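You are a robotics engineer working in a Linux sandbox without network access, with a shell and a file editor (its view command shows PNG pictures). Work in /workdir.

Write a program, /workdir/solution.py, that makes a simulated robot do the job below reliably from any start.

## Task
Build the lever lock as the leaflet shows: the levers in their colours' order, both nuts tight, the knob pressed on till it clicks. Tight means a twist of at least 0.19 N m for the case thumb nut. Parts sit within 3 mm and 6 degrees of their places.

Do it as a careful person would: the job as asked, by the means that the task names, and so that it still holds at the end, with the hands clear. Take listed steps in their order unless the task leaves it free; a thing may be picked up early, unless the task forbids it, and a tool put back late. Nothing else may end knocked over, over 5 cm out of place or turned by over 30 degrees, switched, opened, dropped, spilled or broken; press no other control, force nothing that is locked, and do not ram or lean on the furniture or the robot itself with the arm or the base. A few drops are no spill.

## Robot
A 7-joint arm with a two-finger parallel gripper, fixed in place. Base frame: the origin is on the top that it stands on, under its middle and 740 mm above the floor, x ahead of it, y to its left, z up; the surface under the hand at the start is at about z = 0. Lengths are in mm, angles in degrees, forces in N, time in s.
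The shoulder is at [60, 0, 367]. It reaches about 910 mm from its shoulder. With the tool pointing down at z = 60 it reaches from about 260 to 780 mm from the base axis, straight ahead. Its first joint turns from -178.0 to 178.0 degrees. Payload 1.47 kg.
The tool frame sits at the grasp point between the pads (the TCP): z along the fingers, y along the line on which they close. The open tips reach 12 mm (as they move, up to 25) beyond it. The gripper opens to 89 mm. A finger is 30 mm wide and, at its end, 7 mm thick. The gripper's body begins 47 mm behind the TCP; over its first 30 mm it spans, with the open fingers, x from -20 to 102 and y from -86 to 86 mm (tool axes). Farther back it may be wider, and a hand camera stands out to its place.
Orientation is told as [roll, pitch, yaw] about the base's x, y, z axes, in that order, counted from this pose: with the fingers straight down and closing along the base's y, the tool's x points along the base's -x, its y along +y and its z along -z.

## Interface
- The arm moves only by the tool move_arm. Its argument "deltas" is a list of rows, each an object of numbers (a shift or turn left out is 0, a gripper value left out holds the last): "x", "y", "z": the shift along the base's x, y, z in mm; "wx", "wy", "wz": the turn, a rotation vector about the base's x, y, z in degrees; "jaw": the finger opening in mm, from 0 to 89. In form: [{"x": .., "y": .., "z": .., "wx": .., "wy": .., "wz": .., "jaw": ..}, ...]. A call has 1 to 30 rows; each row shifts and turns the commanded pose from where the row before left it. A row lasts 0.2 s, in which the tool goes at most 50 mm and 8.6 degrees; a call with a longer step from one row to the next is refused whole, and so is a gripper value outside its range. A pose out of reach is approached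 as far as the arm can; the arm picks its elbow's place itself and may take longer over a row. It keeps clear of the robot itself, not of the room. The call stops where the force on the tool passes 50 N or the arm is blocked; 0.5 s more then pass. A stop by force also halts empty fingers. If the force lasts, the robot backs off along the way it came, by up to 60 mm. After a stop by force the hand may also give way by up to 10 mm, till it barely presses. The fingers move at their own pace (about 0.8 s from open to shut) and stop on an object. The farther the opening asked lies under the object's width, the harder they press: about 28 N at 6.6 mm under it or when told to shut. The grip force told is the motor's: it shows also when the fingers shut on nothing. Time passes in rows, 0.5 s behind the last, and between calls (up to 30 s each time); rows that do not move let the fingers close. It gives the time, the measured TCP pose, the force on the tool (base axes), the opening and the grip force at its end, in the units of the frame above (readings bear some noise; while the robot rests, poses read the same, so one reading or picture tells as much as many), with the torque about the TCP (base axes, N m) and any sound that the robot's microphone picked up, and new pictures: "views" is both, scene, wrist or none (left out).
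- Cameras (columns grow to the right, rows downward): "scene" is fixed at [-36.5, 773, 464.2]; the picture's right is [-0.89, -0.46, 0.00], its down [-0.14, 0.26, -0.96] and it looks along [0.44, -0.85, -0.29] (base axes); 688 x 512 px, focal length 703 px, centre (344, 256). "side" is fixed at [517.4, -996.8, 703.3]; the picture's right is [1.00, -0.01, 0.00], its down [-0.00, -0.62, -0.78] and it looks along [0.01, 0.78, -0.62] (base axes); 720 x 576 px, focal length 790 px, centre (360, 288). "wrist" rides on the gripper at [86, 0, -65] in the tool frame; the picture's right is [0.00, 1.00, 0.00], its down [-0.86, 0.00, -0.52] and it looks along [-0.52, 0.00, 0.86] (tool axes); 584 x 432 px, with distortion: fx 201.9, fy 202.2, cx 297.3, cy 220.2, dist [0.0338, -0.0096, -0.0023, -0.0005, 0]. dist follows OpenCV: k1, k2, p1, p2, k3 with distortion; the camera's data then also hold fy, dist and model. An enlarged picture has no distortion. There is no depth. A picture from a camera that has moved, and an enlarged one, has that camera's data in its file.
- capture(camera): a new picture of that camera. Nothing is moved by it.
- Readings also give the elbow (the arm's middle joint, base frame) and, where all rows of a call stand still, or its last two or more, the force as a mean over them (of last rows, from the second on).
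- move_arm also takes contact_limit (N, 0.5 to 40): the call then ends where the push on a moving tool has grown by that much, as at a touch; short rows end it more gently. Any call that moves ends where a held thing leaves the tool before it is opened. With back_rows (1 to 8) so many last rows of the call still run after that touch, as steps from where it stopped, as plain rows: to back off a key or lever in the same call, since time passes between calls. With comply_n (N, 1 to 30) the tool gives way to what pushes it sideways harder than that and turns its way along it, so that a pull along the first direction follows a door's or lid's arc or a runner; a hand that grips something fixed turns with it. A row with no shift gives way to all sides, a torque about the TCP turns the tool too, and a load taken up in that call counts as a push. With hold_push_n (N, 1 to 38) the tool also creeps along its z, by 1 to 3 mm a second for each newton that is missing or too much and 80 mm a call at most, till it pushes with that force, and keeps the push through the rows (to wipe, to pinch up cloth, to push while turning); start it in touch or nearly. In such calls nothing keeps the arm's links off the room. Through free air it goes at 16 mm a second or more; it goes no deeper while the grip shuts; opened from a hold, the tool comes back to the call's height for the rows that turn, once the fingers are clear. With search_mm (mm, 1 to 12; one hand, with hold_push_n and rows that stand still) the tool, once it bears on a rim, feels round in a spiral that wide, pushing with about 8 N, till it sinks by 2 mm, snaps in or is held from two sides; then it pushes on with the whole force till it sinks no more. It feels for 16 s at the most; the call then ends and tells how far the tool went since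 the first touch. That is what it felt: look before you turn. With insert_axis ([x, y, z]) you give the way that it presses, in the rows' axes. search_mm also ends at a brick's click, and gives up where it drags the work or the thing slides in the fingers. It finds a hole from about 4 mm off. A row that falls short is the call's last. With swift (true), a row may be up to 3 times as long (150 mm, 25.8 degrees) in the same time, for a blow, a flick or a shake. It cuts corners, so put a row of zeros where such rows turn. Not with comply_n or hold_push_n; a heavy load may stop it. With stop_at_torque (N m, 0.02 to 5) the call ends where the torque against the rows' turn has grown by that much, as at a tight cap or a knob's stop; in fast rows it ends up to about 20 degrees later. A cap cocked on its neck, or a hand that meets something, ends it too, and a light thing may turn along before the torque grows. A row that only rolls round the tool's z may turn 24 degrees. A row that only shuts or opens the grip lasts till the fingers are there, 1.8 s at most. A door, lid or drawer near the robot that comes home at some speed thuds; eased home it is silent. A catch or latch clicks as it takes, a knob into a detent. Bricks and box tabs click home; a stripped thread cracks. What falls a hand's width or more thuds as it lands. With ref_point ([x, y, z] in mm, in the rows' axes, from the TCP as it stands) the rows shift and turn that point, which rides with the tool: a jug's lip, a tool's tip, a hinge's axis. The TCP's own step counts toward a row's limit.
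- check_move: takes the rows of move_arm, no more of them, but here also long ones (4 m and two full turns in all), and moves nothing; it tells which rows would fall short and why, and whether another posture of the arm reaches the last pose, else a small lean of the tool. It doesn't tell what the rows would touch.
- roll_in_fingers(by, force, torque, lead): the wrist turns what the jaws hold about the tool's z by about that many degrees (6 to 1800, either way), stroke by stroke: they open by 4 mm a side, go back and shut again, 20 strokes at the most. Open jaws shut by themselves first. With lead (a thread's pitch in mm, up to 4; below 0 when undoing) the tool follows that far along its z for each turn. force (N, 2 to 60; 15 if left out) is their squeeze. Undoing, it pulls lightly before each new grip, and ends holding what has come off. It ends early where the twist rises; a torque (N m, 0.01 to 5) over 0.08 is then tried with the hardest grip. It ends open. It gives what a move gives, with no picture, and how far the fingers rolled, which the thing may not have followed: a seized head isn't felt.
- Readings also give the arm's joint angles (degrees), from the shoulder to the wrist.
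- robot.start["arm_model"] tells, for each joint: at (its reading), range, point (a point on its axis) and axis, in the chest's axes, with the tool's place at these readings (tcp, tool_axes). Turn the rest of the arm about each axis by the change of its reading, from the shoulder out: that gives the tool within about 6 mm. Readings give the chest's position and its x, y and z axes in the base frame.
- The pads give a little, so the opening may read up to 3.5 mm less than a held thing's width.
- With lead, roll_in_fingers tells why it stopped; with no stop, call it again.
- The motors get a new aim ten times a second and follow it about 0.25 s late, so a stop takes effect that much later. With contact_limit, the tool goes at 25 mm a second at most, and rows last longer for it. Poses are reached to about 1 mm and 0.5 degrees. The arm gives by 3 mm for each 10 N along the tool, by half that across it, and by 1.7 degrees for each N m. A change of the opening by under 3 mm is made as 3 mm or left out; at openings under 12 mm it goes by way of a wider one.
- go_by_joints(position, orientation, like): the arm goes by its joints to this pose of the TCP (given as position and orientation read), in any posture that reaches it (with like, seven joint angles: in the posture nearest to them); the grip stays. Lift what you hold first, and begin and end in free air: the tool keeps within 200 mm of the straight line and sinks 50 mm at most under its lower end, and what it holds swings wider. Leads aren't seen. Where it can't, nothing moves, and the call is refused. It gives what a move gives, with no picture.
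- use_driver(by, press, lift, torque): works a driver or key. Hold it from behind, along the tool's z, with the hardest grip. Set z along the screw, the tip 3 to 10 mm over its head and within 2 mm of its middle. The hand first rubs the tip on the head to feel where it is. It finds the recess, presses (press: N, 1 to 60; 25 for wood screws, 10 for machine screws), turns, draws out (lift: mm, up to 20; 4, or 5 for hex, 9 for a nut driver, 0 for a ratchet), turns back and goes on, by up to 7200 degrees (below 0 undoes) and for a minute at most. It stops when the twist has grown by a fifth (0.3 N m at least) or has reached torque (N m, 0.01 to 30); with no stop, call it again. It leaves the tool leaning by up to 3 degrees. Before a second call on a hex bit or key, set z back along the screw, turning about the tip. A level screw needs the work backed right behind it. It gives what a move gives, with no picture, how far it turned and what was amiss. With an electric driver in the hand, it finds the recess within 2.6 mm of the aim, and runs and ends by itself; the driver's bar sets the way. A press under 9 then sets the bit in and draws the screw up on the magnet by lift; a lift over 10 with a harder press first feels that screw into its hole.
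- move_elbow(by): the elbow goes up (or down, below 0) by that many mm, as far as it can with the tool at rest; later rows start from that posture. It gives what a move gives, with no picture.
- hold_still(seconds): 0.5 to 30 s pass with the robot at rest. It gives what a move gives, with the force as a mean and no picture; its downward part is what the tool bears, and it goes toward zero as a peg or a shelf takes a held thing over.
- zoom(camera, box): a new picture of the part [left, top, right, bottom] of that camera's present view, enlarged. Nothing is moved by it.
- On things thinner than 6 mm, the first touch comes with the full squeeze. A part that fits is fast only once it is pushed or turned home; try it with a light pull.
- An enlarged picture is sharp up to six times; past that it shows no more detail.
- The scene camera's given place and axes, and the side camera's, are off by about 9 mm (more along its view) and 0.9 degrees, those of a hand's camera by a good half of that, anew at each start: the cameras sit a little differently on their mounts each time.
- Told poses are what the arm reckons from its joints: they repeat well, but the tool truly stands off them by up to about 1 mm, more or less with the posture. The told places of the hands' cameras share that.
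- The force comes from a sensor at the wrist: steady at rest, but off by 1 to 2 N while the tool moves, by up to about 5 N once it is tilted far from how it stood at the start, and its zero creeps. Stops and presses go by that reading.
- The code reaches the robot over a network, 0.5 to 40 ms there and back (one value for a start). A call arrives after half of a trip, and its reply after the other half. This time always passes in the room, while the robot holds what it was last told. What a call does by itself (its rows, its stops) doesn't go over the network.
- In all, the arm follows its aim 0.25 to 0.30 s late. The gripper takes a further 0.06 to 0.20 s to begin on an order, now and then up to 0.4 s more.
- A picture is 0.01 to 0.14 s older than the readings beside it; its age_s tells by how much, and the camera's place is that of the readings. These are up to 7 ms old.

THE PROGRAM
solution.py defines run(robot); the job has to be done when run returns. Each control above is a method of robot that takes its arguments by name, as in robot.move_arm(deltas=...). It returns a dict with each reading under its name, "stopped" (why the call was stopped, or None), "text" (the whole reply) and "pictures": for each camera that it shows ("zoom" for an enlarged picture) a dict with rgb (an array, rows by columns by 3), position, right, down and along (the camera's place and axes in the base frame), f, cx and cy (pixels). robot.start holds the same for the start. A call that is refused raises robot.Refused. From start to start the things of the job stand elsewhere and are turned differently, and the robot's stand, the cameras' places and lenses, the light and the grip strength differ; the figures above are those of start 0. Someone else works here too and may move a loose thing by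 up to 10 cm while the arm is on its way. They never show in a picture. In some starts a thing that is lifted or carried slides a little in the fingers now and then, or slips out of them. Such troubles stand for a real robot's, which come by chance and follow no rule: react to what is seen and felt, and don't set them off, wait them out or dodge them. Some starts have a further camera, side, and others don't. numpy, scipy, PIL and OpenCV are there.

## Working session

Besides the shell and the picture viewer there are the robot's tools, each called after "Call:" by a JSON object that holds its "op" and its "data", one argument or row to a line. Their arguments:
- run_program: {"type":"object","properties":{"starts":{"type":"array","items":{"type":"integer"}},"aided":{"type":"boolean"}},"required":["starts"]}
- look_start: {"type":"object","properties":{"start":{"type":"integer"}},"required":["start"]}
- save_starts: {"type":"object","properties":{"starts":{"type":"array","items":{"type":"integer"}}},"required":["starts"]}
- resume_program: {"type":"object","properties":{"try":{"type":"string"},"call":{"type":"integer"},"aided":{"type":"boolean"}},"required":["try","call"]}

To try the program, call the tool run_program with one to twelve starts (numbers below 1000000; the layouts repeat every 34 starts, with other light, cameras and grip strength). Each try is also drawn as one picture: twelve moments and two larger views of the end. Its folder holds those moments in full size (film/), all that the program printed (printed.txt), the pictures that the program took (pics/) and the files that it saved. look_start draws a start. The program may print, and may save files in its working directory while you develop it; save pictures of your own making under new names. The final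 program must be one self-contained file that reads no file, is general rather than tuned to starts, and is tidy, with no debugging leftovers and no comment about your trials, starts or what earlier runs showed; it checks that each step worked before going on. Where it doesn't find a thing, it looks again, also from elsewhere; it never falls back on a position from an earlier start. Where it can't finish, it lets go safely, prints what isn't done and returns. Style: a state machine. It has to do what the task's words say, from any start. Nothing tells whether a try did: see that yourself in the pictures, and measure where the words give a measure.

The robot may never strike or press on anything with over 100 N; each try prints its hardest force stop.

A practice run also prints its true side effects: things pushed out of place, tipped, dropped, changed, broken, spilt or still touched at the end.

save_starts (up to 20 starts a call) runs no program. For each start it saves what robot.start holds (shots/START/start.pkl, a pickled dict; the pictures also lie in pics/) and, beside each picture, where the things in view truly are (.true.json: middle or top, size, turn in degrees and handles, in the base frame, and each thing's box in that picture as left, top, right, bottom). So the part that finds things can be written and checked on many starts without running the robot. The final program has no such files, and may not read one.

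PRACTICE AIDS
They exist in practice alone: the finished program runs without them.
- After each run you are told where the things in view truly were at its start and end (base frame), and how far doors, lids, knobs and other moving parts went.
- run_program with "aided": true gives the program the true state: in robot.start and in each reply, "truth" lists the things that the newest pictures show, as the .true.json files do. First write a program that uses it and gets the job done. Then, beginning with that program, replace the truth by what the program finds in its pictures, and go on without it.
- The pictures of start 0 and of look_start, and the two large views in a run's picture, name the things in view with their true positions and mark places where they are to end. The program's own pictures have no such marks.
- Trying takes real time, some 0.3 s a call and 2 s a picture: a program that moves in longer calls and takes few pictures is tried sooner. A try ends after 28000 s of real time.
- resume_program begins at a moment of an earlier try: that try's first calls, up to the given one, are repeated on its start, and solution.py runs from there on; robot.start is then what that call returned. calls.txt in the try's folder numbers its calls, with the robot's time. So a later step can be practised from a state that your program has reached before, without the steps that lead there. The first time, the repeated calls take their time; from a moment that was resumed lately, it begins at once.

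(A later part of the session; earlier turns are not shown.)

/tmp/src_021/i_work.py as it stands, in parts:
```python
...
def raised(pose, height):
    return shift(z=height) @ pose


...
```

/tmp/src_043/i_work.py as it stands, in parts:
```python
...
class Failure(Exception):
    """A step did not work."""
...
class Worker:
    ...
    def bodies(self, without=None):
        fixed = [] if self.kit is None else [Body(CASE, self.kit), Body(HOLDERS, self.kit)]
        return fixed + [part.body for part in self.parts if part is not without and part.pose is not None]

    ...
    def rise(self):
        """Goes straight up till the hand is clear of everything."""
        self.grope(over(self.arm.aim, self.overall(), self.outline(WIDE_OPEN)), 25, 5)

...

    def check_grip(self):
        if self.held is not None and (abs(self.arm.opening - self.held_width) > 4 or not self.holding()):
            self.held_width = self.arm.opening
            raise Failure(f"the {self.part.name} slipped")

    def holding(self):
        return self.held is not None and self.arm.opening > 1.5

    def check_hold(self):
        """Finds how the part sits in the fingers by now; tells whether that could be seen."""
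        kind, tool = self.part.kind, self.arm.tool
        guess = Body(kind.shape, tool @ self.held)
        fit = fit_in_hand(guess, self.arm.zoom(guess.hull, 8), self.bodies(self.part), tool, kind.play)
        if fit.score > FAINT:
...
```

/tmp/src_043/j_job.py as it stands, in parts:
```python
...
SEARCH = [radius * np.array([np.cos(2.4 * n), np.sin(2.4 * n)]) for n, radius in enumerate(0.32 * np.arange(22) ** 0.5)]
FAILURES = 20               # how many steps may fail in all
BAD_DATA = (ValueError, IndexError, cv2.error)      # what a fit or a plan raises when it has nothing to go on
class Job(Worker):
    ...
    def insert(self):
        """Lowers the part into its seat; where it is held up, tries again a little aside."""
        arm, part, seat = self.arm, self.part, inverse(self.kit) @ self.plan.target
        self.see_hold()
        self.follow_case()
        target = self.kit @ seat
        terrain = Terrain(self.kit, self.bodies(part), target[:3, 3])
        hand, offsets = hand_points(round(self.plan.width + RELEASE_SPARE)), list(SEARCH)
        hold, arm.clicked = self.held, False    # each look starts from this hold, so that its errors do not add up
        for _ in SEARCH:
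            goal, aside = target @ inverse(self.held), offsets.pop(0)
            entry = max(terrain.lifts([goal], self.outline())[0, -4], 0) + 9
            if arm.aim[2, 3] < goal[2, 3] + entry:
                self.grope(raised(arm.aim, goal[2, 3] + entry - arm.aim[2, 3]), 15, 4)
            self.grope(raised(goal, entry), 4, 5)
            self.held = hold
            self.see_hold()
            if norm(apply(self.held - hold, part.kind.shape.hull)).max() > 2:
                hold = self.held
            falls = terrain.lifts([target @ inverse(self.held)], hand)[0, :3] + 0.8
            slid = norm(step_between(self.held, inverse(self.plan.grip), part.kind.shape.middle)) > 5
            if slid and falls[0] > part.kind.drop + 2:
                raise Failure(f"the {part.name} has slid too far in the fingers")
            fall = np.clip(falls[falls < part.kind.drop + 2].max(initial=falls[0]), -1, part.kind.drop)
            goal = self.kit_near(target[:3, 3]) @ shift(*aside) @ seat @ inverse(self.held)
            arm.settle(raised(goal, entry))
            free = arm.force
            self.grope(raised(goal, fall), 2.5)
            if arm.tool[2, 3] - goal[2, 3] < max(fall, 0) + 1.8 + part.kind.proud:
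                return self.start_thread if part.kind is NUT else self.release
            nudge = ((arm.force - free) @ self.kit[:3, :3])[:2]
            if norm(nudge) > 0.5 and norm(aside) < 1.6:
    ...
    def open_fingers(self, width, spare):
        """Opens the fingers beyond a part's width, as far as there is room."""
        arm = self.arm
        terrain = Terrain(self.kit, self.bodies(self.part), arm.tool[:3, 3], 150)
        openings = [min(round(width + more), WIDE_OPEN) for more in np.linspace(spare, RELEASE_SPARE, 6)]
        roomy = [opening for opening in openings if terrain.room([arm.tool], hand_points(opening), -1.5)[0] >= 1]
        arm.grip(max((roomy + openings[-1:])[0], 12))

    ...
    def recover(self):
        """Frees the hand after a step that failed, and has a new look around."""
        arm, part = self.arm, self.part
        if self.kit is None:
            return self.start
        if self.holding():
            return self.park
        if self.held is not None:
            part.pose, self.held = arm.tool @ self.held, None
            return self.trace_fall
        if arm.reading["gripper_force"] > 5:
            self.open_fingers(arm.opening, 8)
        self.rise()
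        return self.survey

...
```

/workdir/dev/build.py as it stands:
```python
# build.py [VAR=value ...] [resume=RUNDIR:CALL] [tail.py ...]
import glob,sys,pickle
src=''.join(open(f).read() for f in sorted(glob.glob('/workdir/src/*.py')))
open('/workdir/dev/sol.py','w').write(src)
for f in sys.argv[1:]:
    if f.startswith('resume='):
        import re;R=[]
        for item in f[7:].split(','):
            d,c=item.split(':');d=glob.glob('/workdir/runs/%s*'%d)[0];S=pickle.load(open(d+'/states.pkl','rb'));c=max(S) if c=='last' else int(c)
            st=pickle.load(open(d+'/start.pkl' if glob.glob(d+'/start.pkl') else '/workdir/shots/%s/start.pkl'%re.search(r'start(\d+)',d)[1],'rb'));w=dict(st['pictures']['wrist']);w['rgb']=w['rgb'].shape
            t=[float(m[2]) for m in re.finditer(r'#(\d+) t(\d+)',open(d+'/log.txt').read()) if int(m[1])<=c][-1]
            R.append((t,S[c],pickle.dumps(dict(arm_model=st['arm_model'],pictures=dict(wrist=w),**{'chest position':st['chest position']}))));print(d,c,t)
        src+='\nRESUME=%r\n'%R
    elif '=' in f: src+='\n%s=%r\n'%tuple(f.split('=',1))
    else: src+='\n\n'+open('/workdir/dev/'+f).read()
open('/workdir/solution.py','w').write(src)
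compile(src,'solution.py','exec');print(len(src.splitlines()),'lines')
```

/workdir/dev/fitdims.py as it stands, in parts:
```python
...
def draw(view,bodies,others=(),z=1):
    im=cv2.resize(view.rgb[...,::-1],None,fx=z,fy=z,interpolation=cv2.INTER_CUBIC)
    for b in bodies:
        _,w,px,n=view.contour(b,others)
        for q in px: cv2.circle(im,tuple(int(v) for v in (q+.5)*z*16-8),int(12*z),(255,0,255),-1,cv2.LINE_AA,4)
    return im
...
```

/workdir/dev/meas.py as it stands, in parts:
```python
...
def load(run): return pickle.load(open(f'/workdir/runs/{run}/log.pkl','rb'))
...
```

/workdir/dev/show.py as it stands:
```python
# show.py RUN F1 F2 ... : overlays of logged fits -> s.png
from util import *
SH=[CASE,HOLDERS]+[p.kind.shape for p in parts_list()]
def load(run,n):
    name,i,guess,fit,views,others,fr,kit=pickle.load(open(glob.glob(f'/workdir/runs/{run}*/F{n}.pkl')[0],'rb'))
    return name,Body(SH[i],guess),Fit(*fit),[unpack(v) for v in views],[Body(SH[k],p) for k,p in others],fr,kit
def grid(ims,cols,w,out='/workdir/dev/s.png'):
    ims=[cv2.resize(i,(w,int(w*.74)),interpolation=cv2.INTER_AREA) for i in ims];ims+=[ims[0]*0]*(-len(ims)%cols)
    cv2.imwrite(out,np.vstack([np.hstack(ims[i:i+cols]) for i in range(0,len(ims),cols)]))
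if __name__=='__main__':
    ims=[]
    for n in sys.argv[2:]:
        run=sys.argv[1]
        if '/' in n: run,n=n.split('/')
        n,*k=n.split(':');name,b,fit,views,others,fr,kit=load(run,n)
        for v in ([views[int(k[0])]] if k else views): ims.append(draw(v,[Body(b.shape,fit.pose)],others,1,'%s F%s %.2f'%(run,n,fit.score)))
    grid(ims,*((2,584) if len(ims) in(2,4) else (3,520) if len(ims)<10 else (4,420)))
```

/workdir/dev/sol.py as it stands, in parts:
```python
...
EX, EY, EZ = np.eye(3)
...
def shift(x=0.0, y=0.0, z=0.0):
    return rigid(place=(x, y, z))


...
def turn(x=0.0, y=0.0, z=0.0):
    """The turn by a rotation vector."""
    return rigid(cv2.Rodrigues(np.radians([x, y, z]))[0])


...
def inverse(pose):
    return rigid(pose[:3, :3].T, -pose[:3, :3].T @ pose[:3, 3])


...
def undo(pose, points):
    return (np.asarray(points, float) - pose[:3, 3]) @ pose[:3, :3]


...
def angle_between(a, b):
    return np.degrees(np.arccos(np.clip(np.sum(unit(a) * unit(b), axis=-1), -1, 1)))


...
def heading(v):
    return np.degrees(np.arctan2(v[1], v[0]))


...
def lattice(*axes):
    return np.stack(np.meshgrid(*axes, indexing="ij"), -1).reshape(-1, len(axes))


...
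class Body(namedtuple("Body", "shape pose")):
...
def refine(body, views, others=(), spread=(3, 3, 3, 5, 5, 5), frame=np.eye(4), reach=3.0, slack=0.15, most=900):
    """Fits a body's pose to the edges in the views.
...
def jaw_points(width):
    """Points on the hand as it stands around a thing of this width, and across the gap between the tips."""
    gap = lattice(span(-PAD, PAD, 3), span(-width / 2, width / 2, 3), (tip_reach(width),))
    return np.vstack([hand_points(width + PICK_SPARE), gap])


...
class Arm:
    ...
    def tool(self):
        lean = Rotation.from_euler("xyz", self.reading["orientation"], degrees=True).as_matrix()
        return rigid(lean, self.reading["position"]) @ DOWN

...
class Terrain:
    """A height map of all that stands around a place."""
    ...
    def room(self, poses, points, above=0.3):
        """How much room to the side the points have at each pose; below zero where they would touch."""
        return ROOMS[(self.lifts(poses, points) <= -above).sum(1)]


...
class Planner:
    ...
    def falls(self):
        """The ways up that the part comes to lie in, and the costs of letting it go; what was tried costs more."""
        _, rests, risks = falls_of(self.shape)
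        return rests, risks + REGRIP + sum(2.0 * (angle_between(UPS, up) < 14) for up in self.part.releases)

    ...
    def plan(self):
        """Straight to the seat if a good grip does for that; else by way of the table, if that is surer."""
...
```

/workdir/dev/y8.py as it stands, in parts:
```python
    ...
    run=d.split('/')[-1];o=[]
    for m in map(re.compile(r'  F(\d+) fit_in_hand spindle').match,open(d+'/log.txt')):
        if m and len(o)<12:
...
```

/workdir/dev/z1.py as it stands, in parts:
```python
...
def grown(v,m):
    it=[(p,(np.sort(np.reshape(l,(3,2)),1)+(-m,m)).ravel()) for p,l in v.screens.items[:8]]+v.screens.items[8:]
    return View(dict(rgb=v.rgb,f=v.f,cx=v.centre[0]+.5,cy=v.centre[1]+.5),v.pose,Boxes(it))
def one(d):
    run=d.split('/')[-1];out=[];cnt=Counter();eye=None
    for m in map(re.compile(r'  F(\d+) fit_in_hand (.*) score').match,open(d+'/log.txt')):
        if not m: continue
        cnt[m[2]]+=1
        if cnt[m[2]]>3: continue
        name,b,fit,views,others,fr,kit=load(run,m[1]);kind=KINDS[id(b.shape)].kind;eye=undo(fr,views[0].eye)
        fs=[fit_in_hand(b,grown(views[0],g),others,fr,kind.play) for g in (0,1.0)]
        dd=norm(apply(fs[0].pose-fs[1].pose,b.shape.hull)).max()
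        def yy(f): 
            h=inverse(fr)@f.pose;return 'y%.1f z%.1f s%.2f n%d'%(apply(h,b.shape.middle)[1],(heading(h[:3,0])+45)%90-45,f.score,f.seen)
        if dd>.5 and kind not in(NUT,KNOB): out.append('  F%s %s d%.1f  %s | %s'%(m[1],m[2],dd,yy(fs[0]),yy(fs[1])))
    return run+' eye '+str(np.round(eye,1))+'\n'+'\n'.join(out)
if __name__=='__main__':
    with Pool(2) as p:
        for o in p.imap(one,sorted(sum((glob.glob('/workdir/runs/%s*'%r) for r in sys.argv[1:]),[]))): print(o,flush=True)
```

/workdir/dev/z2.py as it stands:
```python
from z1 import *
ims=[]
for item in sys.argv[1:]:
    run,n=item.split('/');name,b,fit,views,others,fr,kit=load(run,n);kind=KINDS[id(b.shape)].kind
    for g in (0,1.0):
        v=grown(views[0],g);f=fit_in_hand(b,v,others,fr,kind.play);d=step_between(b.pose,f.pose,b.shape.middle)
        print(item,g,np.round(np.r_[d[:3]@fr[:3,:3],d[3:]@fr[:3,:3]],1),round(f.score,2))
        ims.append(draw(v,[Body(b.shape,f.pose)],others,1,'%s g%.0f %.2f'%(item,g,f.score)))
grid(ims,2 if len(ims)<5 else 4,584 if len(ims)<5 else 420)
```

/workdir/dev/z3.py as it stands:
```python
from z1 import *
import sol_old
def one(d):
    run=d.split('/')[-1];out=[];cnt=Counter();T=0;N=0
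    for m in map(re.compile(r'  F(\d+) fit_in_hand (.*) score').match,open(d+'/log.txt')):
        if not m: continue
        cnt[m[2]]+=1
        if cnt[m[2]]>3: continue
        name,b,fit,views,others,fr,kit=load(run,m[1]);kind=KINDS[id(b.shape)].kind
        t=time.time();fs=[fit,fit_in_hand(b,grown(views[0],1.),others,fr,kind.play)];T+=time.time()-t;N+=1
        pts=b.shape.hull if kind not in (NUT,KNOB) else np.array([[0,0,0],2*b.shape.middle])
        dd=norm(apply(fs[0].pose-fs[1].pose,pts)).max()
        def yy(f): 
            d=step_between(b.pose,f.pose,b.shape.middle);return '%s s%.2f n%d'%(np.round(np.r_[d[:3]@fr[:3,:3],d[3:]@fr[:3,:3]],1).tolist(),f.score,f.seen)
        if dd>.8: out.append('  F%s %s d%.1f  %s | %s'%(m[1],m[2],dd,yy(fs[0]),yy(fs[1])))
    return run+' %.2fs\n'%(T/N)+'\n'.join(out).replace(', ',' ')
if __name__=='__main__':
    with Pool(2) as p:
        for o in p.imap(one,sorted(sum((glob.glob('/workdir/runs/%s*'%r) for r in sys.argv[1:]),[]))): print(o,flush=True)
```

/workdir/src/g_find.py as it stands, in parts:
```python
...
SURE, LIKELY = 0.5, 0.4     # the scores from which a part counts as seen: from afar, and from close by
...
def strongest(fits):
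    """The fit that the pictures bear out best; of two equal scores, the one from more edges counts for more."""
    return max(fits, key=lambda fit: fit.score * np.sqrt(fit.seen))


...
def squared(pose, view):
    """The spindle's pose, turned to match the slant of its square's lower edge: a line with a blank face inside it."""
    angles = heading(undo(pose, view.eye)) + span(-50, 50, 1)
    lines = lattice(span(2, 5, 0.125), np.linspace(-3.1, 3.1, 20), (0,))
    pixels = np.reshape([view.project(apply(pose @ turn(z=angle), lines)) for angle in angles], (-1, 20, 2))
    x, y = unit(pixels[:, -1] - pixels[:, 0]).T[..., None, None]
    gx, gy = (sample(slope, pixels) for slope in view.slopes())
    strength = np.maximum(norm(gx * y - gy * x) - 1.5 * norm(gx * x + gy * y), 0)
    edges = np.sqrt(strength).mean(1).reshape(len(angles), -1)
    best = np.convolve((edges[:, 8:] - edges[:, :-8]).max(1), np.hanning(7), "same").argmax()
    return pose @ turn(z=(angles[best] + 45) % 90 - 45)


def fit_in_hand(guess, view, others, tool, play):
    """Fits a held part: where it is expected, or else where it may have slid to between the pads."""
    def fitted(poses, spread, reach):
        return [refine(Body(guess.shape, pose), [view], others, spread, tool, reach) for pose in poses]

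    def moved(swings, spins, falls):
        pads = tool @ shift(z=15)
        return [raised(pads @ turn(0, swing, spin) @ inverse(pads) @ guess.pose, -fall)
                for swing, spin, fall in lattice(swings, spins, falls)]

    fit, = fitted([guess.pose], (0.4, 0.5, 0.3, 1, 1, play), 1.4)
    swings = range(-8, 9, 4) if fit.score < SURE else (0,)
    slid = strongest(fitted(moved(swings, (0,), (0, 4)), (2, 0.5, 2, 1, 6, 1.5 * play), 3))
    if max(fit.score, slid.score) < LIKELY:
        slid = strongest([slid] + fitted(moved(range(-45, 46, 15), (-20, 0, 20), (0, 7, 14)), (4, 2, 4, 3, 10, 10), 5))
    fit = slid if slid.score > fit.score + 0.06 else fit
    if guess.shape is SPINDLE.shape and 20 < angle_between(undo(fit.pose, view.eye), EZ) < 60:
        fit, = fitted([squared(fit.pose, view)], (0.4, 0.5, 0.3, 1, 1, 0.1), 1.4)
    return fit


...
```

View /workdir/dev/s.png

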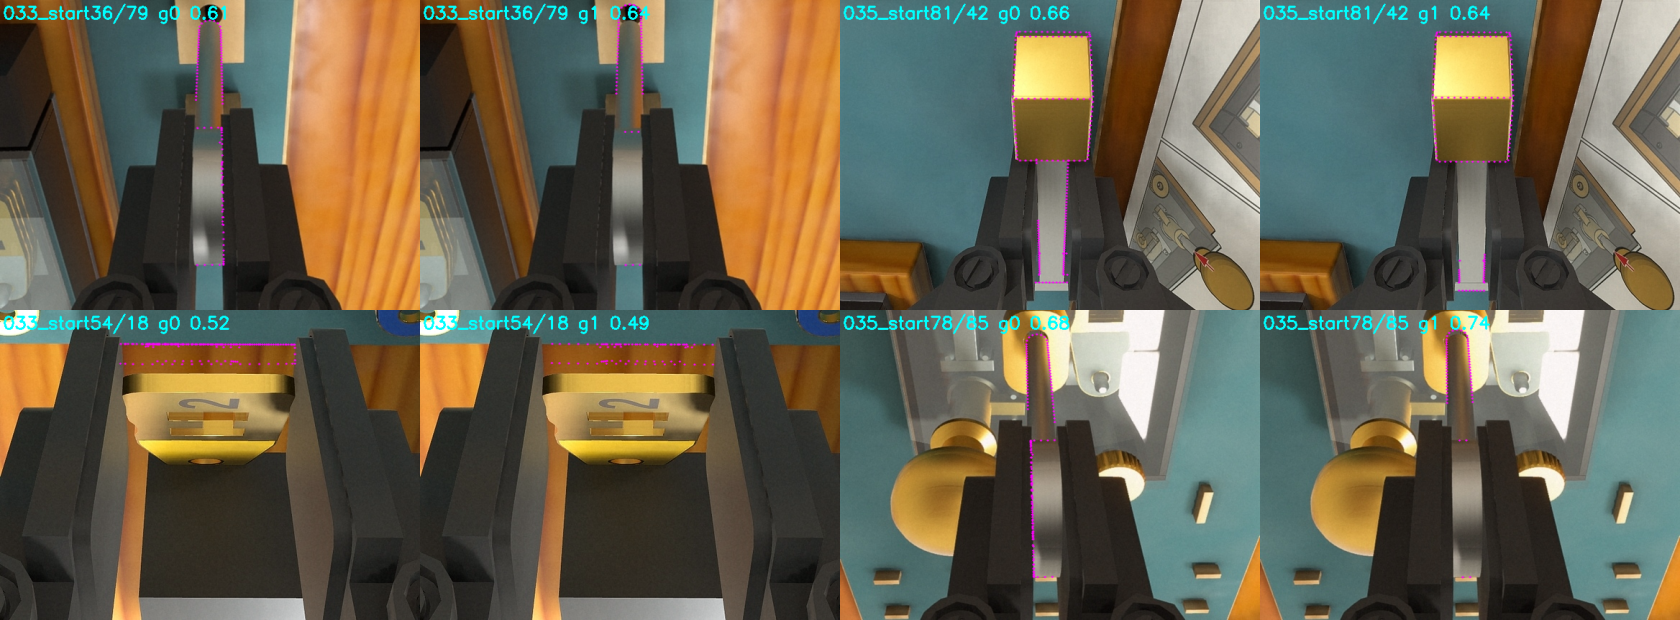

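```bash
cd /workdir; dev/E <<'E'
cut('src/g_find.py','def fit_in_hand(guess','    fit = slid if slid.score',
'''def fit_in_hand(guess, view, others, tool, play):
    """Fits a held part: where it is expected, or else where it may have slid to between the pads."""
    def fitted(poses, spread, reach):
        return [refine(Body(guess.shape, pose), [view], others, spread, tool, reach) for pose in poses]

    def slid_by(swings, spins, falls, spread, reach):
        pads = tool @ shift(z=15)
        poses = [raised(pads @ turn(0, swing, spin) @ inverse(pads) @ guess.pose, -fall)
                 for swing, spin, fall in lattice(swings, spins, falls)]
        return [fit for fit in fitted(poses, spread, reach)
                if abs((inverse(pads) @ fit.pose @ inverse(guess.pose) @ pads)[1, 3]) < 3]

    fit, = fitted([guess.pose], (0.4, 0.5, 0.3, 1, 1, play), 1.4)
    swings = range(-8, 9, 4) if fit.score < SURE else (0,)
    slid = strongest([fit] + slid_by(swings, (0,), (0, 4), (2, 0.5, 2, 1, 6, 1.5 * play), 3))
    if max(fit.score, slid.score) < LIKELY:
        slid = strongest([slid] + slid_by(range(-48, 49, 8), (-20, 0, 20), (0, 6, 12), (4, 2, 4, 3, 10, 10), 5))
''')
sub('src/i_work.py','''    def check_grip(self):
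        if self.held is not None and (abs(self.arm.opening - self.held_width) > 4 or not self.holding()):
            self.held_width = self.arm.opening
            raise Failure(f"the {self.part.name} slipped")

    def holding(self):
        return self.held is not None and self.arm.opening > 1.5
''','''    def check_grip(self):
        """Notices a slip. If the fingers were down among other things, what they have now may be one of those."""
        arm = self.arm
        gone = "left the tool" in str(arm.reading["stopped"])
        if self.held is not None and (gone or abs(arm.opening - self.held_width) > 4 or not self.holding()):
            others = Terrain(self.kit, self.bodies(self.part), arm.tool[:3, 3], 150)
            gone |= others.room([arm.tool], jaw_points(round(self.held_width)))[0] < 0
            self.held_width, self.wary = 0 if gone else arm.opening, self.wary or not gone
            raise Failure(f"the {self.part.name} slipped")

    def holding(self):
        return self.held is not None and min(self.arm.opening, self.held_width) > 1.5
''')
sub('src/j_job.py','''        if self.held is not None:
            part.pose, self.held = arm.tool @ self.held, None
            return self.trace_fall
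        if arm.reading["gripper_force"] > 5:
            self.open_fingers(arm.opening, 8)
        self.rise()
''','''        if arm.reading["gripper_force"] > 5 and (self.held is None or arm.opening > 1.5):
            self.open_fingers(arm.opening, 8)
        if self.held is not None:
            part.pose, self.held = arm.tool @ self.held, None
            return self.trace_fall
        self.rise()
''')
E
python3 dev/build.py; cd dev;  OMP_NUM_THREADS=1 timeout 570 python3 z3.py 043 042 041 037 035_start81 033_start54 | grep -v -E "^$|spindle|key d[01]\." | grep -B1 "^  F" | grep -v "^--"
```

```text
2426 lines
033_start54 0.29s
  F18 yellow lever d2.2  [4.2 -0.5 11.0 0.1 22.9 -0.5] s0.56 n133 | [5.7 -0.6 9.6 0.1 23.3 -0.2] s0.53 n123
035_start81 0.08s
  F42 latch bolt d3.9  [-0.6 0.3 2.4 0.3 1.6 0.3] s0.67 n156 | [-0.4 0.4 0.5 0.0 -0.4 0.3] s0.64 n120
037_start50 0.08s
  F33 green lever d1.1  [-0.7 -1.4 -0.3 -0.2 0.1 -0.0] s0.58 n199 | [-0.0 -1.5 -0.9 0.1 0.4 -0.1] s0.68 n178
  F141 key d14.4  [1.5 -2.0 12.2 -2.4 -2.5 6.2] s0.21 n84 | [6.3 -1.5 1.3 -0.2 -7.7 0.3] s0.27 n81
037_start53 0.06s
  F90 curtain d17.6  [3.5 0.6 1.2 0.8 51.6 20.8] s0.41 n6 | [0.0 0.0 0.0 0.0 0.0 0.0] s0.00 n0
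  F107 latch bolt d0.9  [-0.4 -0.2 0.2 -0.6 -0.7 -0.2] s0.66 n183 | [-0.5 0.0 0.3 -2.0 -0.8 0.1] s0.63 n115
  F193 key d2.2  [0.9 -0.3 -1.0 -0.5 -0.3 0.0] s0.57 n96 | [0.3 -0.1 0.0 -0.0 1.3 0.0] s0.56 n54
037_start55 0.08s
  F68 latch bolt d74.9  [2.3 -2.8 -1.1 -1.4 14.1 -1.4] s0.34 n119 | [-8.3 -0.7 7.9 1.6 -52.5 -1.4] s0.55 n59
037_start56 0.10s
  F135 key d47.1  [-5.1 1.0 14.1 0.1 -19.6 -1.1] s0.27 n62 | [6.3 3.8 -3.9 0.4 23.1 28.3] s0.28 n60
  F143 key d2.4  [0.2 0.8 0.2 1.1 -0.1 -0.0] s0.38 n182 | [1.2 0.4 -0.8 2.2 1.0 -0.0] s0.44 n208
037_start57 0.20s
  F4 dead bolt d1.5  [-0.1 -1.2 0.5 0.2 -0.0 0.2] s0.54 n170 | [-0.8 -1.2 1.1 0.3 -0.5 0.2] s0.61 n157
  F48 white lever d8.4  [-3.6 -2.6 1.2 -1.3 -3.3 -22.0] s0.12 n113 | [-1.6 0.1 3.7 1.1 -7.5 -14.4] s0.13 n107
  F49 white lever d17.5  [-4.2 -2.2 0.8 -1.0 -4.8 -21.6] s0.15 n115 | [1.0 -0.6 5.7 -0.1 -13.0 -5.1] s0.13 n117
  F85 latch bolt d2.0  [-0.5 -0.0 0.1 -0.2 -0.1 0.1] s0.65 n150 | [-1.9 0.1 1.2 -0.2 -0.5 0.2] s0.73 n130
  F88 latch bolt d9.9  [9.1 -0.7 -4.0 0.9 18.4 0.8] s0.54 n179 | [5.8 -0.4 -2.5 0.2 12.3 -0.8] s0.43 n125
  F245 cover d2.5  [0.4 -0.8 -0.2 -0.3 -6.1 0.6] s0.49 n265 | [0.8 -0.7 -0.8 -0.5 -7.1 0.2] s0.49 n249
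  F332 first nut d5.3  [1.6 1.2 5.5 -1.6 -43.2 -2.9] s0.21 n71 | [4.9 1.7 1.4 0.1 -44.4 -18.9] s0.24 n66
  F427 knob d26.1  [-21.0 -1.2 20.9 3.9 -46.1 -13.8] s0.22 n104 | [-8.4 -3.9 6.3 -1.8 4.2 -22.7] s0.14 n132
037_start60 0.10s
  F69 keep d13.2  [-2.2 -2.7 18.0 -2.6 0.1 0.2] s0.39 n143 | [-0.3 -1.2 11.9 -4.2 -5.7 -1.2] s0.34 n135
041_start61 0.04s
  F13 yellow lever d0.8  [0.7 0.0 2.0 -0.0 4.6 -0.1] s0.72 n175 | [1.3 -0.0 1.6 0.0 4.8 -0.3] s0.74 n157
041_start66 0.05s
  F42 latch bolt d1.0  [-0.3 1.2 -0.0 0.0 0.0 -0.6] s0.73 n166 | [-0.3 0.7 -0.0 0.1 0.0 -0.1] s0.72 n111
  F43 latch bolt d0.9  [0.1 0.0 0.0 0.1 0.0 0.0] s0.72 n166 | [0.0 -0.4 0.1 0.2 -0.0 0.5] s0.71 n110
042_start123 0.04s
  F35 follower d1.7  [-0.3 -1.1 1.4 -1.1 0.7 -0.1] s0.65 n88 | [0.4 -0.6 0.5 0.2 0.8 0.6] s0.64 n56
042_start128 0.05s
  F3 dead bolt d5.0  [-2.4 0.3 3.3 -0.1 0.8 -0.3] s0.41 n166 | [-0.0 0.3 3.9 -0.1 3.5 -0.2] s0.58 n135
043_start103 0.11s
  F92 key d9.4  [-2.8 -1.1 15.6 -0.7 1.5 -6.1] s0.34 n80 | [1.2 -1.2 7.2 -1.3 1.9 -5.6] s0.32 n69
043_start114 0.07s
  F2 dead bolt d0.9  [1.0 -0.1 1.3 0.1 -3.1 -0.0] s0.69 n230 | [1.1 -0.1 1.7 0.1 -3.5 0.0] s0.70 n216
  F92 key d3.7  [-6.4 1.0 13.6 0.7 -22.0 -1.2] s0.37 n54 | [-7.0 0.9 11.8 0.7 -24.8 -0.8] s0.54 n35
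043_start127 0.04s
  F43 latch bolt d2.4  [0.9 1.6 0.2 -0.6 0.3 -1.4] s0.64 n149 | [0.8 0.5 0.2 -0.1 0.3 -0.1] s0.67 n106
```

```bash
cd /workdir
dev/S 037_start60; dev/L 037_start60 | grep -n -A12 "DROP second" | cut -c1-150; dev/L 037_start60 | grep -E "second nut" | grep -v hand | head -20
```

```text
037_start60 real 6321 dead:ep!107 epTepi red:ep!196 epi yellow:ep!258 epi green:ep!323 epi blue:ep!387 epi white:ep!451 epi follow:ep!516 epi curtai:ep!581 epi latch:ep!644 epi keep:ep!709 e cover:ep!733 epi first :ep!795 epiit second:ep!936 Seep!1040 epTepTepiiiiiiiiiiiiiiiiiiiiii!1127 PTepiiiiiiiiiiiiiiiiiiiiii!1304 PTepiiiiiiiiiiiiiiiiiiiiii!1487 PTepiiiiiiiiiiiiiiiiiiiiii!1676 PTepiiiiiiiiiiiiiiiiiiiiii!1859 PTepiiiiiiiiiiiiiiiiiiiiii!2045 PTepiiiiiiiiiiiiiiiiiiiiii!2227 PT!2398  spindl:eSSSSSSeSSeSe!3428 S!3483  knob:ep!3497 Sep!3582 SepTepikekepikepikepikepikepikepikepik!4021  key:SSSSeeSSeep!4723 Se!4789 Se!4850 S!4905 
209:  DROP second nut row 21
210-!! FAILURE the second nut slipped
211-  true case thumb nut [-31.0 -103.0 18.0] tilt 180
212-  sight second nut 0.56@-29,-102
213-  F91 second nut 0.60 seen 290 [-0.2 0.2 0.0 -0.2 -0.0 -120.0] at [-30.1 -102.0 18.1] tilt 180.0
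214-  kit seen [-2.46 -3.97 -0.13] PUSHED
215-  plan TABLE cost 20.2 w24/35 tip [2.3 8.7 -0.9] pick r497 roll -89 lean 59,0  end r534 roll 113 lean 20,-9 tilt 97
216-  true case thumb nut [-29.0 -99.0 18.0] tilt 180
217-  true case thumb nut [55.0 8.0 72.0] tilt 0
218-  F92 hand second nut 0.61 seen 155 [0.3 0.9 0.0 -0.0 -0.0 -0.2] at [-26.6 -98.0 31.3] tilt 179.8
219-  F93 hand second nut 0.52 seen 157 [-0.2 -1.0 -0.2 -0.1 -0.3 -0.4] at [21.3 -210.7 72.4] tilt 97.3
220-  true case thumb nut [15.0 -209.0 13.0] tilt 90
221-  F94 second nut 0.51 seen 188 [-3.7 1.3 -0.7 83.9 145.4 0.4] at [16.2 -208.5 12.7] tilt 90.0
  F86 second nut 0.57 seen 196 [-0.3 -0.1 -0.2 -0.1 0.0 -102.9] at [75.1 -181.2 6.5] tilt 0.0
!! FAILURE the fingers did not close on the second nut
== survey second nut call 941 real 1367 mem 373
  F87 second nut 0.53 seen 238 [0.1 0.2 -0.1 -0.2 -0.8 -0.2] at [111.5 -120.1 53.4] tilt 1.0
  F88 second nut 0.08 seen 177 [-21.3 -11.5 7.5 -70.7 82.3 70.5] at [53.6 -192.9 14.2] tilt 98.6
  sight second nut 0.76@23,-194
  F89 second nut 0.58 seen 183 [0.0 0.0 -0.3 0.0 -0.0 -0.0] at [23.5 -194.2 6.5] tilt 0.0
  DROP second nut row 21
!! FAILURE the second nut slipped
  sight second nut 0.56@-29,-102
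  F91 second nut 0.60 seen 290 [-0.2 0.2 0.0 -0.2 -0.0 -120.0] at [-30.1 -102.0 18.1] tilt 180.0
  F94 second nut 0.51 seen 188 [-3.7 1.3 -0.7 83.9 145.4 0.4] at [16.2 -208.5 12.7] tilt 90.0
  F97 second nut 0.61 seen 201 [7.6 1.8 0.3 -0.8 0.4 165.3] at [27.6 -208.3 7.1] tilt 0.0
!! FAILURE the second nut does not go into its seat
  F123 second nut 0.62 seen 198 [0.2 -0.0 -0.5 0.1 0.4 105.3] at [20.1 -209.5 6.8] tilt 0.0
!! FAILURE the second nut does not go into its seat
  F149 second nut 0.60 seen 199 [0.4 -0.0 -0.2 -0.1 -0.1 0.0] at [20.4 -209.8 6.8] tilt 0.0
!! FAILURE the second nut does not go into its seat
  F175 second nut 0.59 seen 198 [0.3 0.1 -0.5 0.2 -0.2 -0.0] at [20.5 -209.9 6.6] tilt 0.0
!! FAILURE the second nut does not go into its seat
```

```bash
cd /workdir; dev/E <<'E'
sub('src/j_job.py','''FAILURES = 20  ''','''BLIND = range(8, 13)        # the tries at a seat that go by the planned hold, in case the looks mislead
FAILURES = 20  ''',
'''        for _ in SEARCH:
            goal, aside = target @ inverse(self.held), offsets.pop(0)
''','''        for number in range(len(SEARCH)):
            goal, aside = target @ inverse(self.held), offsets.pop(0)
''',
'''            fall = np.clip(falls[falls''','''            if number in BLIND and not slid:
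                self.held, aside = inverse(self.plan.grip), SEARCH[BLIND.index(number)]
            fall = np.clip(falls[falls''')
E
python3 dev/build.py; dev/L 043_start105 | sed -n 212,226p; cd dev; python3 z2.py 043_start105/82 043_start105/83 043_start105/84;python3 - <<'E'
from z1 import *
ims=[]
for n in (82,83,84):
    name,b,fit,views,others,fr,kit=load('043_start105',n);v=grown(views[0],1);f=fit_in_hand(b,v,others,fr,2.)
    print(n,angle_between(undo(f.pose,v.eye),EZ),heading((inverse(kit)@f.pose)[:3,0]),heading((inverse(kit)@fit.pose)[:3,0]))
    ims+=[draw(v,[],others,1,''),draw(v,[Body(b.shape,f.pose)],others,1,'%d %.2f'%(n,f.score))]
name,b,fit,views,others,fr,kit=load('043_start105',85);ims+=[draw(views[0],[],others,1,''),draw(views[0],[Body(b.shape,fit.pose)],others,1,'85')]
grid(ims,4,420)
E
```

```text
2429 lines
  F78 spindle 0.65 seen 257 [0.0 0.1 -0.3 -0.4 0.6 0.2] at [-49.2 31.1 71.1] tilt 87.3
  case 0.35 seen 1327 0.4s 
  plan TABLE cost 18.7 w11/22 tip [0.0 3.0 47.2] pick r417 roll -26 lean 0,-2  end r541 roll 91 lean 0,0 tilt 90
  F79 hand spindle 0.54 seen 77 [-0.2 -0.5 0.1 0.7 -0.1 0.2] at [-49.9 30.8 83.6] tilt 87.5
  F80 hand spindle 0.59 seen 76 [0.5 0.8 0.1 -0.3 -0.2 0.0] at [109.8 -229.6 63.3] tilt 90.4
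  true knob spindle [112.0 -231.0 5.0] tilt 89
  F81 spindle 0.68 seen 266 [1.7 -1.1 0.8 4.7 12.0 -0.2] at [111.9 -231.0 5.8] tilt 88.8
  plan seat cost 6.2 w11/22 tip [2.3 -8.7 41.4] pick r542 roll -90 lean 58,-1  end r408 roll 94 lean 29,-2 tilt 0
  F82 hand spindle 0.54 seen 111 [-0.1 -0.3 0.3 -0.1 -0.3 1.2] at [111.7 -231.0 18.0] tilt 88.3
  F83 hand spindle 0.53 seen 111 [0.3 1.2 0.2 0.6 0.3 -0.4] at [-42.8 33.4 105.2] tilt 0.7
  case 0.30 seen 1098 0.5s 
  F84 hand spindle 0.36 seen 112 [0.1 -0.8 -0.1 3.0 0.0 6.5] at [-41.0 33.4 105.2] tilt 0.8
  kit [-0.2 -0.3 0.01] 
  true knob spindle [-43.0 34.0 63.0] tilt 0
  F85 seat spindle 0.51 seen 73 [-0.8 -0.1 0.3 -0.2 -0.2 2.8] at [-42.8 33.9 62.8] tilt 0.3
043_start105/82 0 [-0.1 -0.3  0.3 -0.1 -0.3  1.2] 0.53
043_start105/82 1.0 [-0.1 -0.3  0.2  0.9 -0.5  2.6] 0.57
043_start105/83 0 [ 0.3  1.2  0.2  0.6  0.3 -0.3] 0.53
043_start105/83 1.0 [0.3 1.1 0.1 0.7 0.2 0.4] 0.56
043_start105/84 0 [ 0.1 -0.8 -0.1  3.8  0.2  7.4] 0.34
043_start105/84 1.0 [ 0.2 -1.  -0.1  4.5  0.3  8.5] 0.34
82 58.48442527665446 163.82286522304582 163.71495869064552
83 58.72302044840235 -0.8315754916116788 -0.11900593228438593
84 59.0596832886448 -9.625558232334999 -7.174405918686382
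```

View /workdir/dev/s.png

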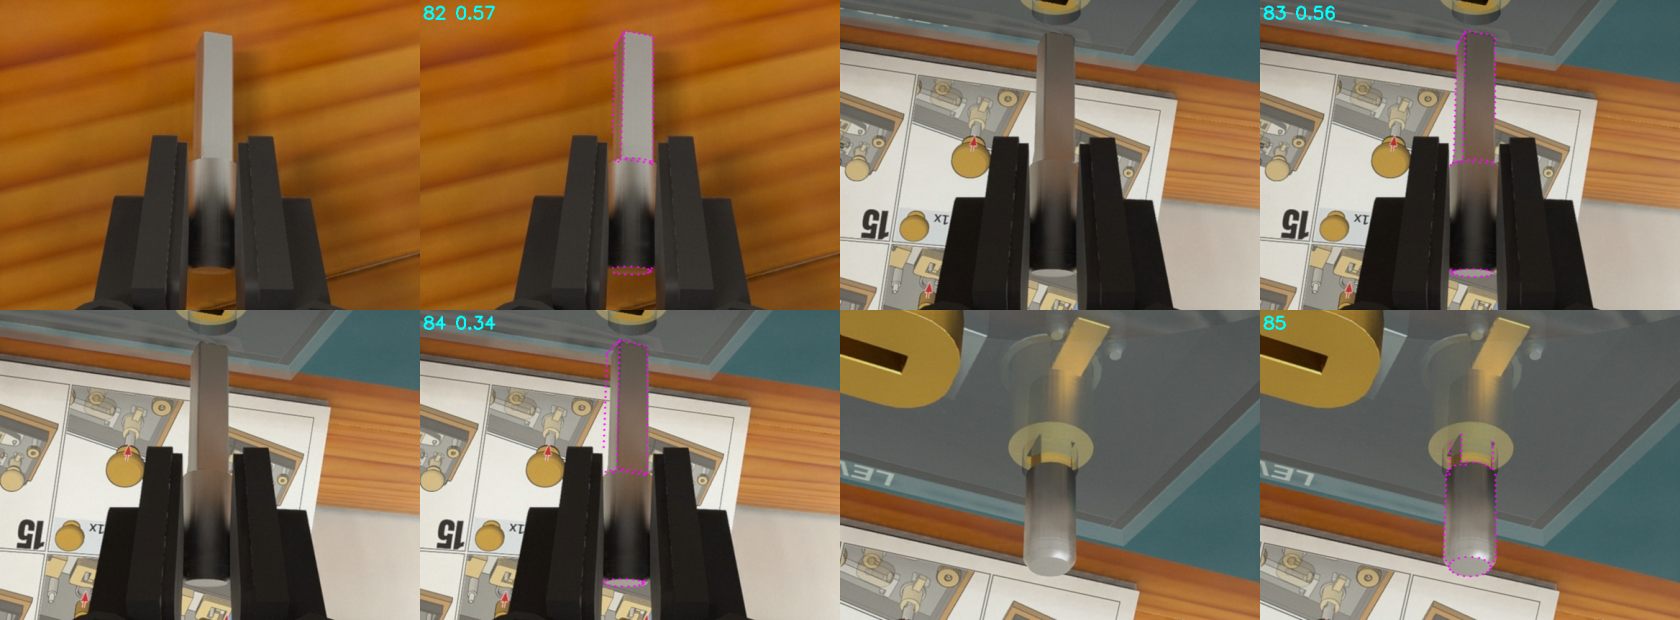

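```bash
cd /workdir/dev; cat > z4.py <<'E'
from z1 import *
import sol
def rel(fr,p): return (heading((inverse(fr)@p)[:3,0])+45)%90-45
def one(d):
    run=d.split('/')[-1];o=[]
    for m in map(re.compile(r'  F(\d+) fit_in_hand spindle').match,open(d+'/log.txt')):
        if m and len(o)<7:
            name,b,fit,views,others,fr,kit=load(run,m[1]);v=grown(views[0],1.)
            g=fit_in_hand(b,v,others,fr,2.)
            sq=sol.squared;sol.squared=lambda p,v:p
            f=fit_in_hand(b,v,others,fr,2.);sol.squared=sq
            o.append('%.0f(%.2f)>%.0f(%.2f)'%(rel(fr,f.pose),f.score,rel(fr,g.pose),g.score)+('*' if g.score<f.score-.04 else ''))
    return run+' '+' '.join(o).replace('0.','.')
if __name__=='__main__':
    with Pool(2) as p:
        for o in p.imap(one,sorted(sum((glob.glob('/workdir/runs/%s*'%r) for r in sys.argv[1:]),[]))): print(o,flush=True)
E
OMP_NUM_THREADS=1 python3 z4.py 033 035 037 041 042 043
```

```text
033_start36 30(.61)>33(.57) 32(.59)>36(.66) 33(.67)>39(.65)
033_start38 18(.66)>18(.67) 17(.65)>17(.66) 17(.68)>19(.64)*
033_start39 16(.67)>17(.66) 16(.69)>15(.69) 16(.64)>17(.65)
033_start45 15(.72)>15(.72) 15(.66)>13(.66) 14(.66)>13(.66)
033_start51 17(.73)>17(.73) 17(.68)>16(.69) 17(.69)>17(.68)
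033_start52 14(.67)>13(.66) 15(.64)>15(.63) 15(.61)>14(.62)
033_start54 
033_start58 
035_start68 16(.62)>18(.63) 16(.64)>16(.64) 16(.63)>17(.62)
035_start74 13(.59)>12(.60) 11(.62)>10(.62) 10(.62)>10(.63) 9(.59)>11(.59)
035_start75 31(.62)>33(.63) 33(.63)>32(.61) 30(.62)>34(.61)
035_start76 16(.71)>17(.71) 16(.67)>15(.68) 16(.71)>17(.68)
035_start78 17(.68)>21(.62)* 18(.61)>16(.60) 17(.68)>19(.63)*
035_start81 15(.72)>15(.71) 14(.68)>15(.65) 14(.66)>15(.63) 14(.67)>14(.67)
035_start82 14(.62)>13(.64) 15(.62)>11(.63) 14(.59)>12(.61)
035_start83 1(.69)>3(.70) 1(.61)>3(.64) 1(.56)>5(.58)
037_start50 31(.65)>33(.65) 25(.66)>23(.69) 23(.66)>21(.69) 22(.67)>22(.66)
037_start53 15(.62)>15(.63) 19(.56)>20(.56) 17(.54)>21(.48)* 17(.55)>16(.54)
037_start55 30(.64)>33(.60) 1(.54)>1(.54) 1(.57)>1(.57) 1(.57)>1(.57)
037_start56 15(.61)>13(.59) 18(.64)>23(.65) 19(.72)>22(.69) 20(.67)>25(.67)
037_start57 
037_start60 
041_start40 14(.69)>16(.67) 15(.67)>15(.67) 16(.68)>19(.61)*
041_start42 13(.67)>9(.66) 12(.59)>9(.57) 10(.65)>8(.62) 11(.63)>11(.62)
041_start61 45(.45)>19(.68) -45(.48)>17(.71) 45(.47)>17(.73) 44(.49)>18(.70) 45(.48)>16(.74) 45(.47)>16(.76) 45(.47)>17(.74)
041_start62 15(.69)>16(.68) 16(.66)>15(.66) 17(.62)>15(.63)
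041_start66 15(.66)>16(.66) 16(.69)>15(.69) 16(.72)>18(.68)*
041_start67 32(.62)>33(.62) 31(.71)>32(.69) 31(.73)>32(.72)
041_start88 32(.64)>33(.64) 30(.69)>32(.69) 30(.70)>31(.70)
041_start92 44(.59)>44(.59) 44(.62)>44(.62) 43(.61)>44(.61)
042_start104 30(.60)>34(.58) 32(.65)>34(.65) 33(.64)>33(.64)
042_start113 12(.63)>9(.64) 12(.56)>9(.56) -1(.57)>7(.52)* -1(.53)>7(.49)* -0(.56)>8(.54) -0(.55)>9(.57) -0(.57)>7(.53)
042_start118 30(.61)>33(.59) 29(.60)>31(.60) 30(.62)>29(.62)
042_start121 17(.66)>16(.67) 17(.64)>15(.63) 17(.65)>16(.65)
042_start123 29(.64)>31(.62) 27(.65)>32(.65) 27(.65)>31(.65)
042_start124 33(.63)>33(.63) 32(.63)>32(.62) 30(.65)>32(.64)
042_start125 -0(.73)>-0(.73) 1(.59)>11(.63) 4(.59)>11(.60) 4(.58)>11(.63) 4(.58)>11(.60) 4(.59)>11(.61) 4(.62)>12(.65)
042_start128 16(.67)>17(.67) 17(.62)>16(.61) 1(.47)>15(.57)
043_start103 17(.65)>17(.65) -17(.56)>-16(.56) -16(.52)>-15(.51) -15(.48)>-21(.43)*
043_start105 15(.67)>17(.63) -0(.60)>-0(.59) -0(.65)>-0(.64) 14(.59)>16(.57) 14(.57)>15(.56) 14(.60)>23(.34)*
043_start111 
043_start114 1(.72)>2(.73) 12(.65)>10(.67) 12(.65)>10(.64) 11(.63)>10(.63)
043_start117 -16(.54)>18(.67) -0(.77)>0(.77) 0(.64)>0(.64) 0(.64)>0(.64)
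043_start127 -0(.64)>0(.64) -30(.62)>-33(.60) -32(.59)>-31(.60) -31(.63)>-32(.63)
```

```bash
cd /workdir; dev/E <<'E'
sub('src/g_find.py','''        fit, = fitted([squared(fit.pose, view)], (0.4, 0.5, 0.3, 1, 1, 0.1), 1.4)
    return fit
''','''        square, = fitted([squared(fit.pose, view)], (0.4, 0.5, 0.3, 1, 1, 0.1), 1.4)
        fit = square if square.score > fit.score - 0.1 else fit
    return fit
''','''    return pose @ turn(z=(angles[best] + 45) % 90 - 45)
''','''    spin = (angles[best] + 45) % 90 - 45
    return pose @ turn(z=spin if abs(spin) > 6 else spin / 2)      # a small difference is split with the fit
''')
E
python3 dev/build.py; cd dev; OMP_NUM_THREADS=1 python3 z4.py 041 042 043; cd ..; python3 -c "
import pickle
for r in ('043_start111','043_start127'): print(r,sorted(pickle.load(open('runs/%s/states.pkl'%r,'rb')))[:14])"; python3 dev/build.py STOP=1 resume=043_start111:161,043_start127:321 t_log.py
```

```text
2431 lines
041_start40 14(.69)>15(.69) 15(.67)>15(.67) 16(.68)>17(.64)
041_start42 13(.67)>11(.67) 12(.59)>11(.58) 10(.65)>9(.65) 11(.63)>11(.63)
041_start61 45(.45)>19(.68) -45(.48)>17(.71) 45(.47)>17(.73) 44(.49)>18(.70) 45(.48)>16(.74) 45(.47)>16(.76) 45(.47)>17(.74)
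041_start62 15(.69)>16(.69) 16(.66)>16(.66) 17(.62)>16(.63)
041_start66 15(.66)>16(.66) 16(.69)>15(.69) 16(.72)>17(.69)
041_start67 32(.62)>32(.62) 31(.71)>31(.70) 31(.73)>31(.72)
041_start88 32(.64)>33(.64) 30(.69)>31(.70) 30(.70)>31(.71)
041_start92 44(.59)>44(.59) 44(.62)>44(.62) 43(.61)>44(.61)
042_start104 30(.60)>32(.57) 32(.65)>33(.66) 33(.64)>33(.65)
042_start113 12(.63)>11(.64) 12(.56)>10(.57) -1(.57)>7(.52)* -1(.53)>7(.49)* -0(.56)>8(.54) -0(.55)>9(.57) -0(.57)>7(.53)
042_start118 30(.61)>31(.60) 29(.60)>30(.60) 30(.62)>29(.62)
042_start121 17(.66)>16(.67) 17(.64)>16(.64) 17(.65)>16(.65)
042_start123 29(.64)>30(.63) 27(.65)>29(.65) 27(.65)>29(.64)
042_start124 33(.63)>33(.63) 32(.63)>32(.62) 30(.65)>31(.65)
042_start125 -0(.73)>-0(.74) 1(.59)>11(.63) 4(.59)>11(.60) 4(.58)>11(.63) 4(.58)>11(.60) 4(.59)>11(.61) 4(.62)>12(.65)
042_start128 16(.67)>17(.67) 17(.62)>17(.62) 1(.47)>15(.57)
043_start103 17(.65)>17(.65) -17(.56)>-16(.56) -16(.52)>-15(.51) -15(.48)>-18(.46)
043_start105 15(.67)>16(.67) -0(.60)>-0(.59) -0(.65)>-0(.64) 14(.59)>15(.59) 14(.57)>15(.57) 14(.60)>14(.59)
043_start111 
043_start114 1(.72)>1(.72) 12(.65)>11(.67) 12(.65)>11(.65) 11(.63)>11(.64)
043_start117 -16(.54)>18(.67) -0(.77)>0(.77) 0(.64)>0(.64) 0(.64)>0(.64)
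043_start127 -0(.64)>0(.64) -30(.62)>-32(.62) -32(.59)>-32(.59) -31(.63)>-32(.63)
043_start111 [132, 161, 383, 515, 641, 781, 919, 1086, 1229, 1408, 1591, 1767, 1955, 2061]
043_start127 [86, 122, 149, 179, 206, 236, 265, 293, 321, 506, 676, 859, 1040, 1229]
/workdir/runs/043_start111 161 196.0
/workdir/runs/043_start127 321 419.0
2523 lines
```

Call:
{"op": "resume_program", "data": {
  "try": "043_start111",
  "call": 161,
  "aided": true
}}

```text
start 111: the program ran to its end; ended at 200 s after 4 calls; force stops 0; side effects: none; picture: runs/044_start111/film.png
truly, at the start (base frame, mm): dead bolt middle [281.0, -164.0, 31.0], turned 45.0 degrees; red lock lever middle [305.0, 3.0, 21.0], turned -45.0 degrees; yellow lock lever middle [223.0, -79.0, 21.0], turned -45.0 degrees; green lock lever middle [346.0, 45.0, 21.0], turned -45.0 degrees; blue lock lever middle [182.0, -120.0, 21.0], turned -45.0 degrees; white lock lever middle [264.0, -38.0, 21.0], turned -45.0 degrees; key curtain middle [513.0, -378.0, 23.0], turned -45.0 degrees; latch follower middle [571.0, -428.0, 25.0], turned 138.0 degrees; latch bolt middle [442.0, -18.0, 20.0], turned -46.0 degrees; bolt keep middle [507.0, -521.0, 24.0], turned -85.0 degrees; clear lock cover middle [663.0, -330.0, 27.0], turned -45.0 degrees; knob spindle middle [392.0, -329.0, 41.0], turned -45.0 degrees; bit key middle [438.0, -375.0, 53.0], turned -45.0 degrees; case thumb nut middle [330.0, -305.0, 18.0], turned -66.0 degrees; case thumb nut middle [207.0, -324.0, 7.0], turned -93.0 degrees; door knob middle [633.0, -465.0, 33.0], turned -27.0 degrees
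truly, at the end (base frame, mm): dead bolt middle [448.0, -249.0, 46.0], turned -45.0 degrees; red lock lever middle [305.0, 3.0, 21.0], turned -45.0 degrees; yellow lock lever middle [223.0, -79.0, 21.0], turned -45.0 degrees; green lock lever middle [346.0, 45.0, 21.0], turned -45.0 degrees; blue lock lever middle [182.0, -120.0, 21.0], turned -45.0 degrees; white lock lever middle [264.0, -38.0, 21.0], turned -45.0 degrees; key curtain middle [513.0, -378.0, 23.0], turned -45.0 degrees; latch follower middle [571.0, -428.0, 25.0], turned 138.0 degrees; latch bolt middle [442.0, -18.0, 20.0], turned -46.0 degrees; bolt keep middle [507.0, -521.0, 24.0], turned -85.0 degrees; clear lock cover middle [663.0, -330.0, 27.0], turned -45.0 degrees; knob spindle middle [392.0, -329.0, 41.0], turned -45.0 degrees; bit key middle [438.0, -375.0, 53.0], turned -45.0 degrees; case thumb nut middle [330.0, -305.0, 18.0], turned -66.0 degrees; case thumb nut middle [207.0, -324.0, 7.0], turned -93.0 degrees; door knob middle [633.0, -465.0, 33.0], turned -27.0 degrees
ile "solution.py", line 1068, in zoom
    return View(picture, told @ self.mount, fingers + STAND)
                                            ~~~~~~~~^~~~~~~
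  File "solution.py", line 126, in __add__
    return Boxes(self.items + other.items)
  File "solution.py", line 121, in __init__
    limits = np.array([lim for _, lim in self.items], float).reshape(-1, 3, 2)
             ~~~~~~~~^^^^^^^^^^^^^^^^^^^^^^^^^^^^^^^^^^^^^^^
ValueError: setting an array element with a sequence. The requested array has an inhomogeneous shape after 1 dimensions. The detected shape was (9,) + inhomogeneous part.
```

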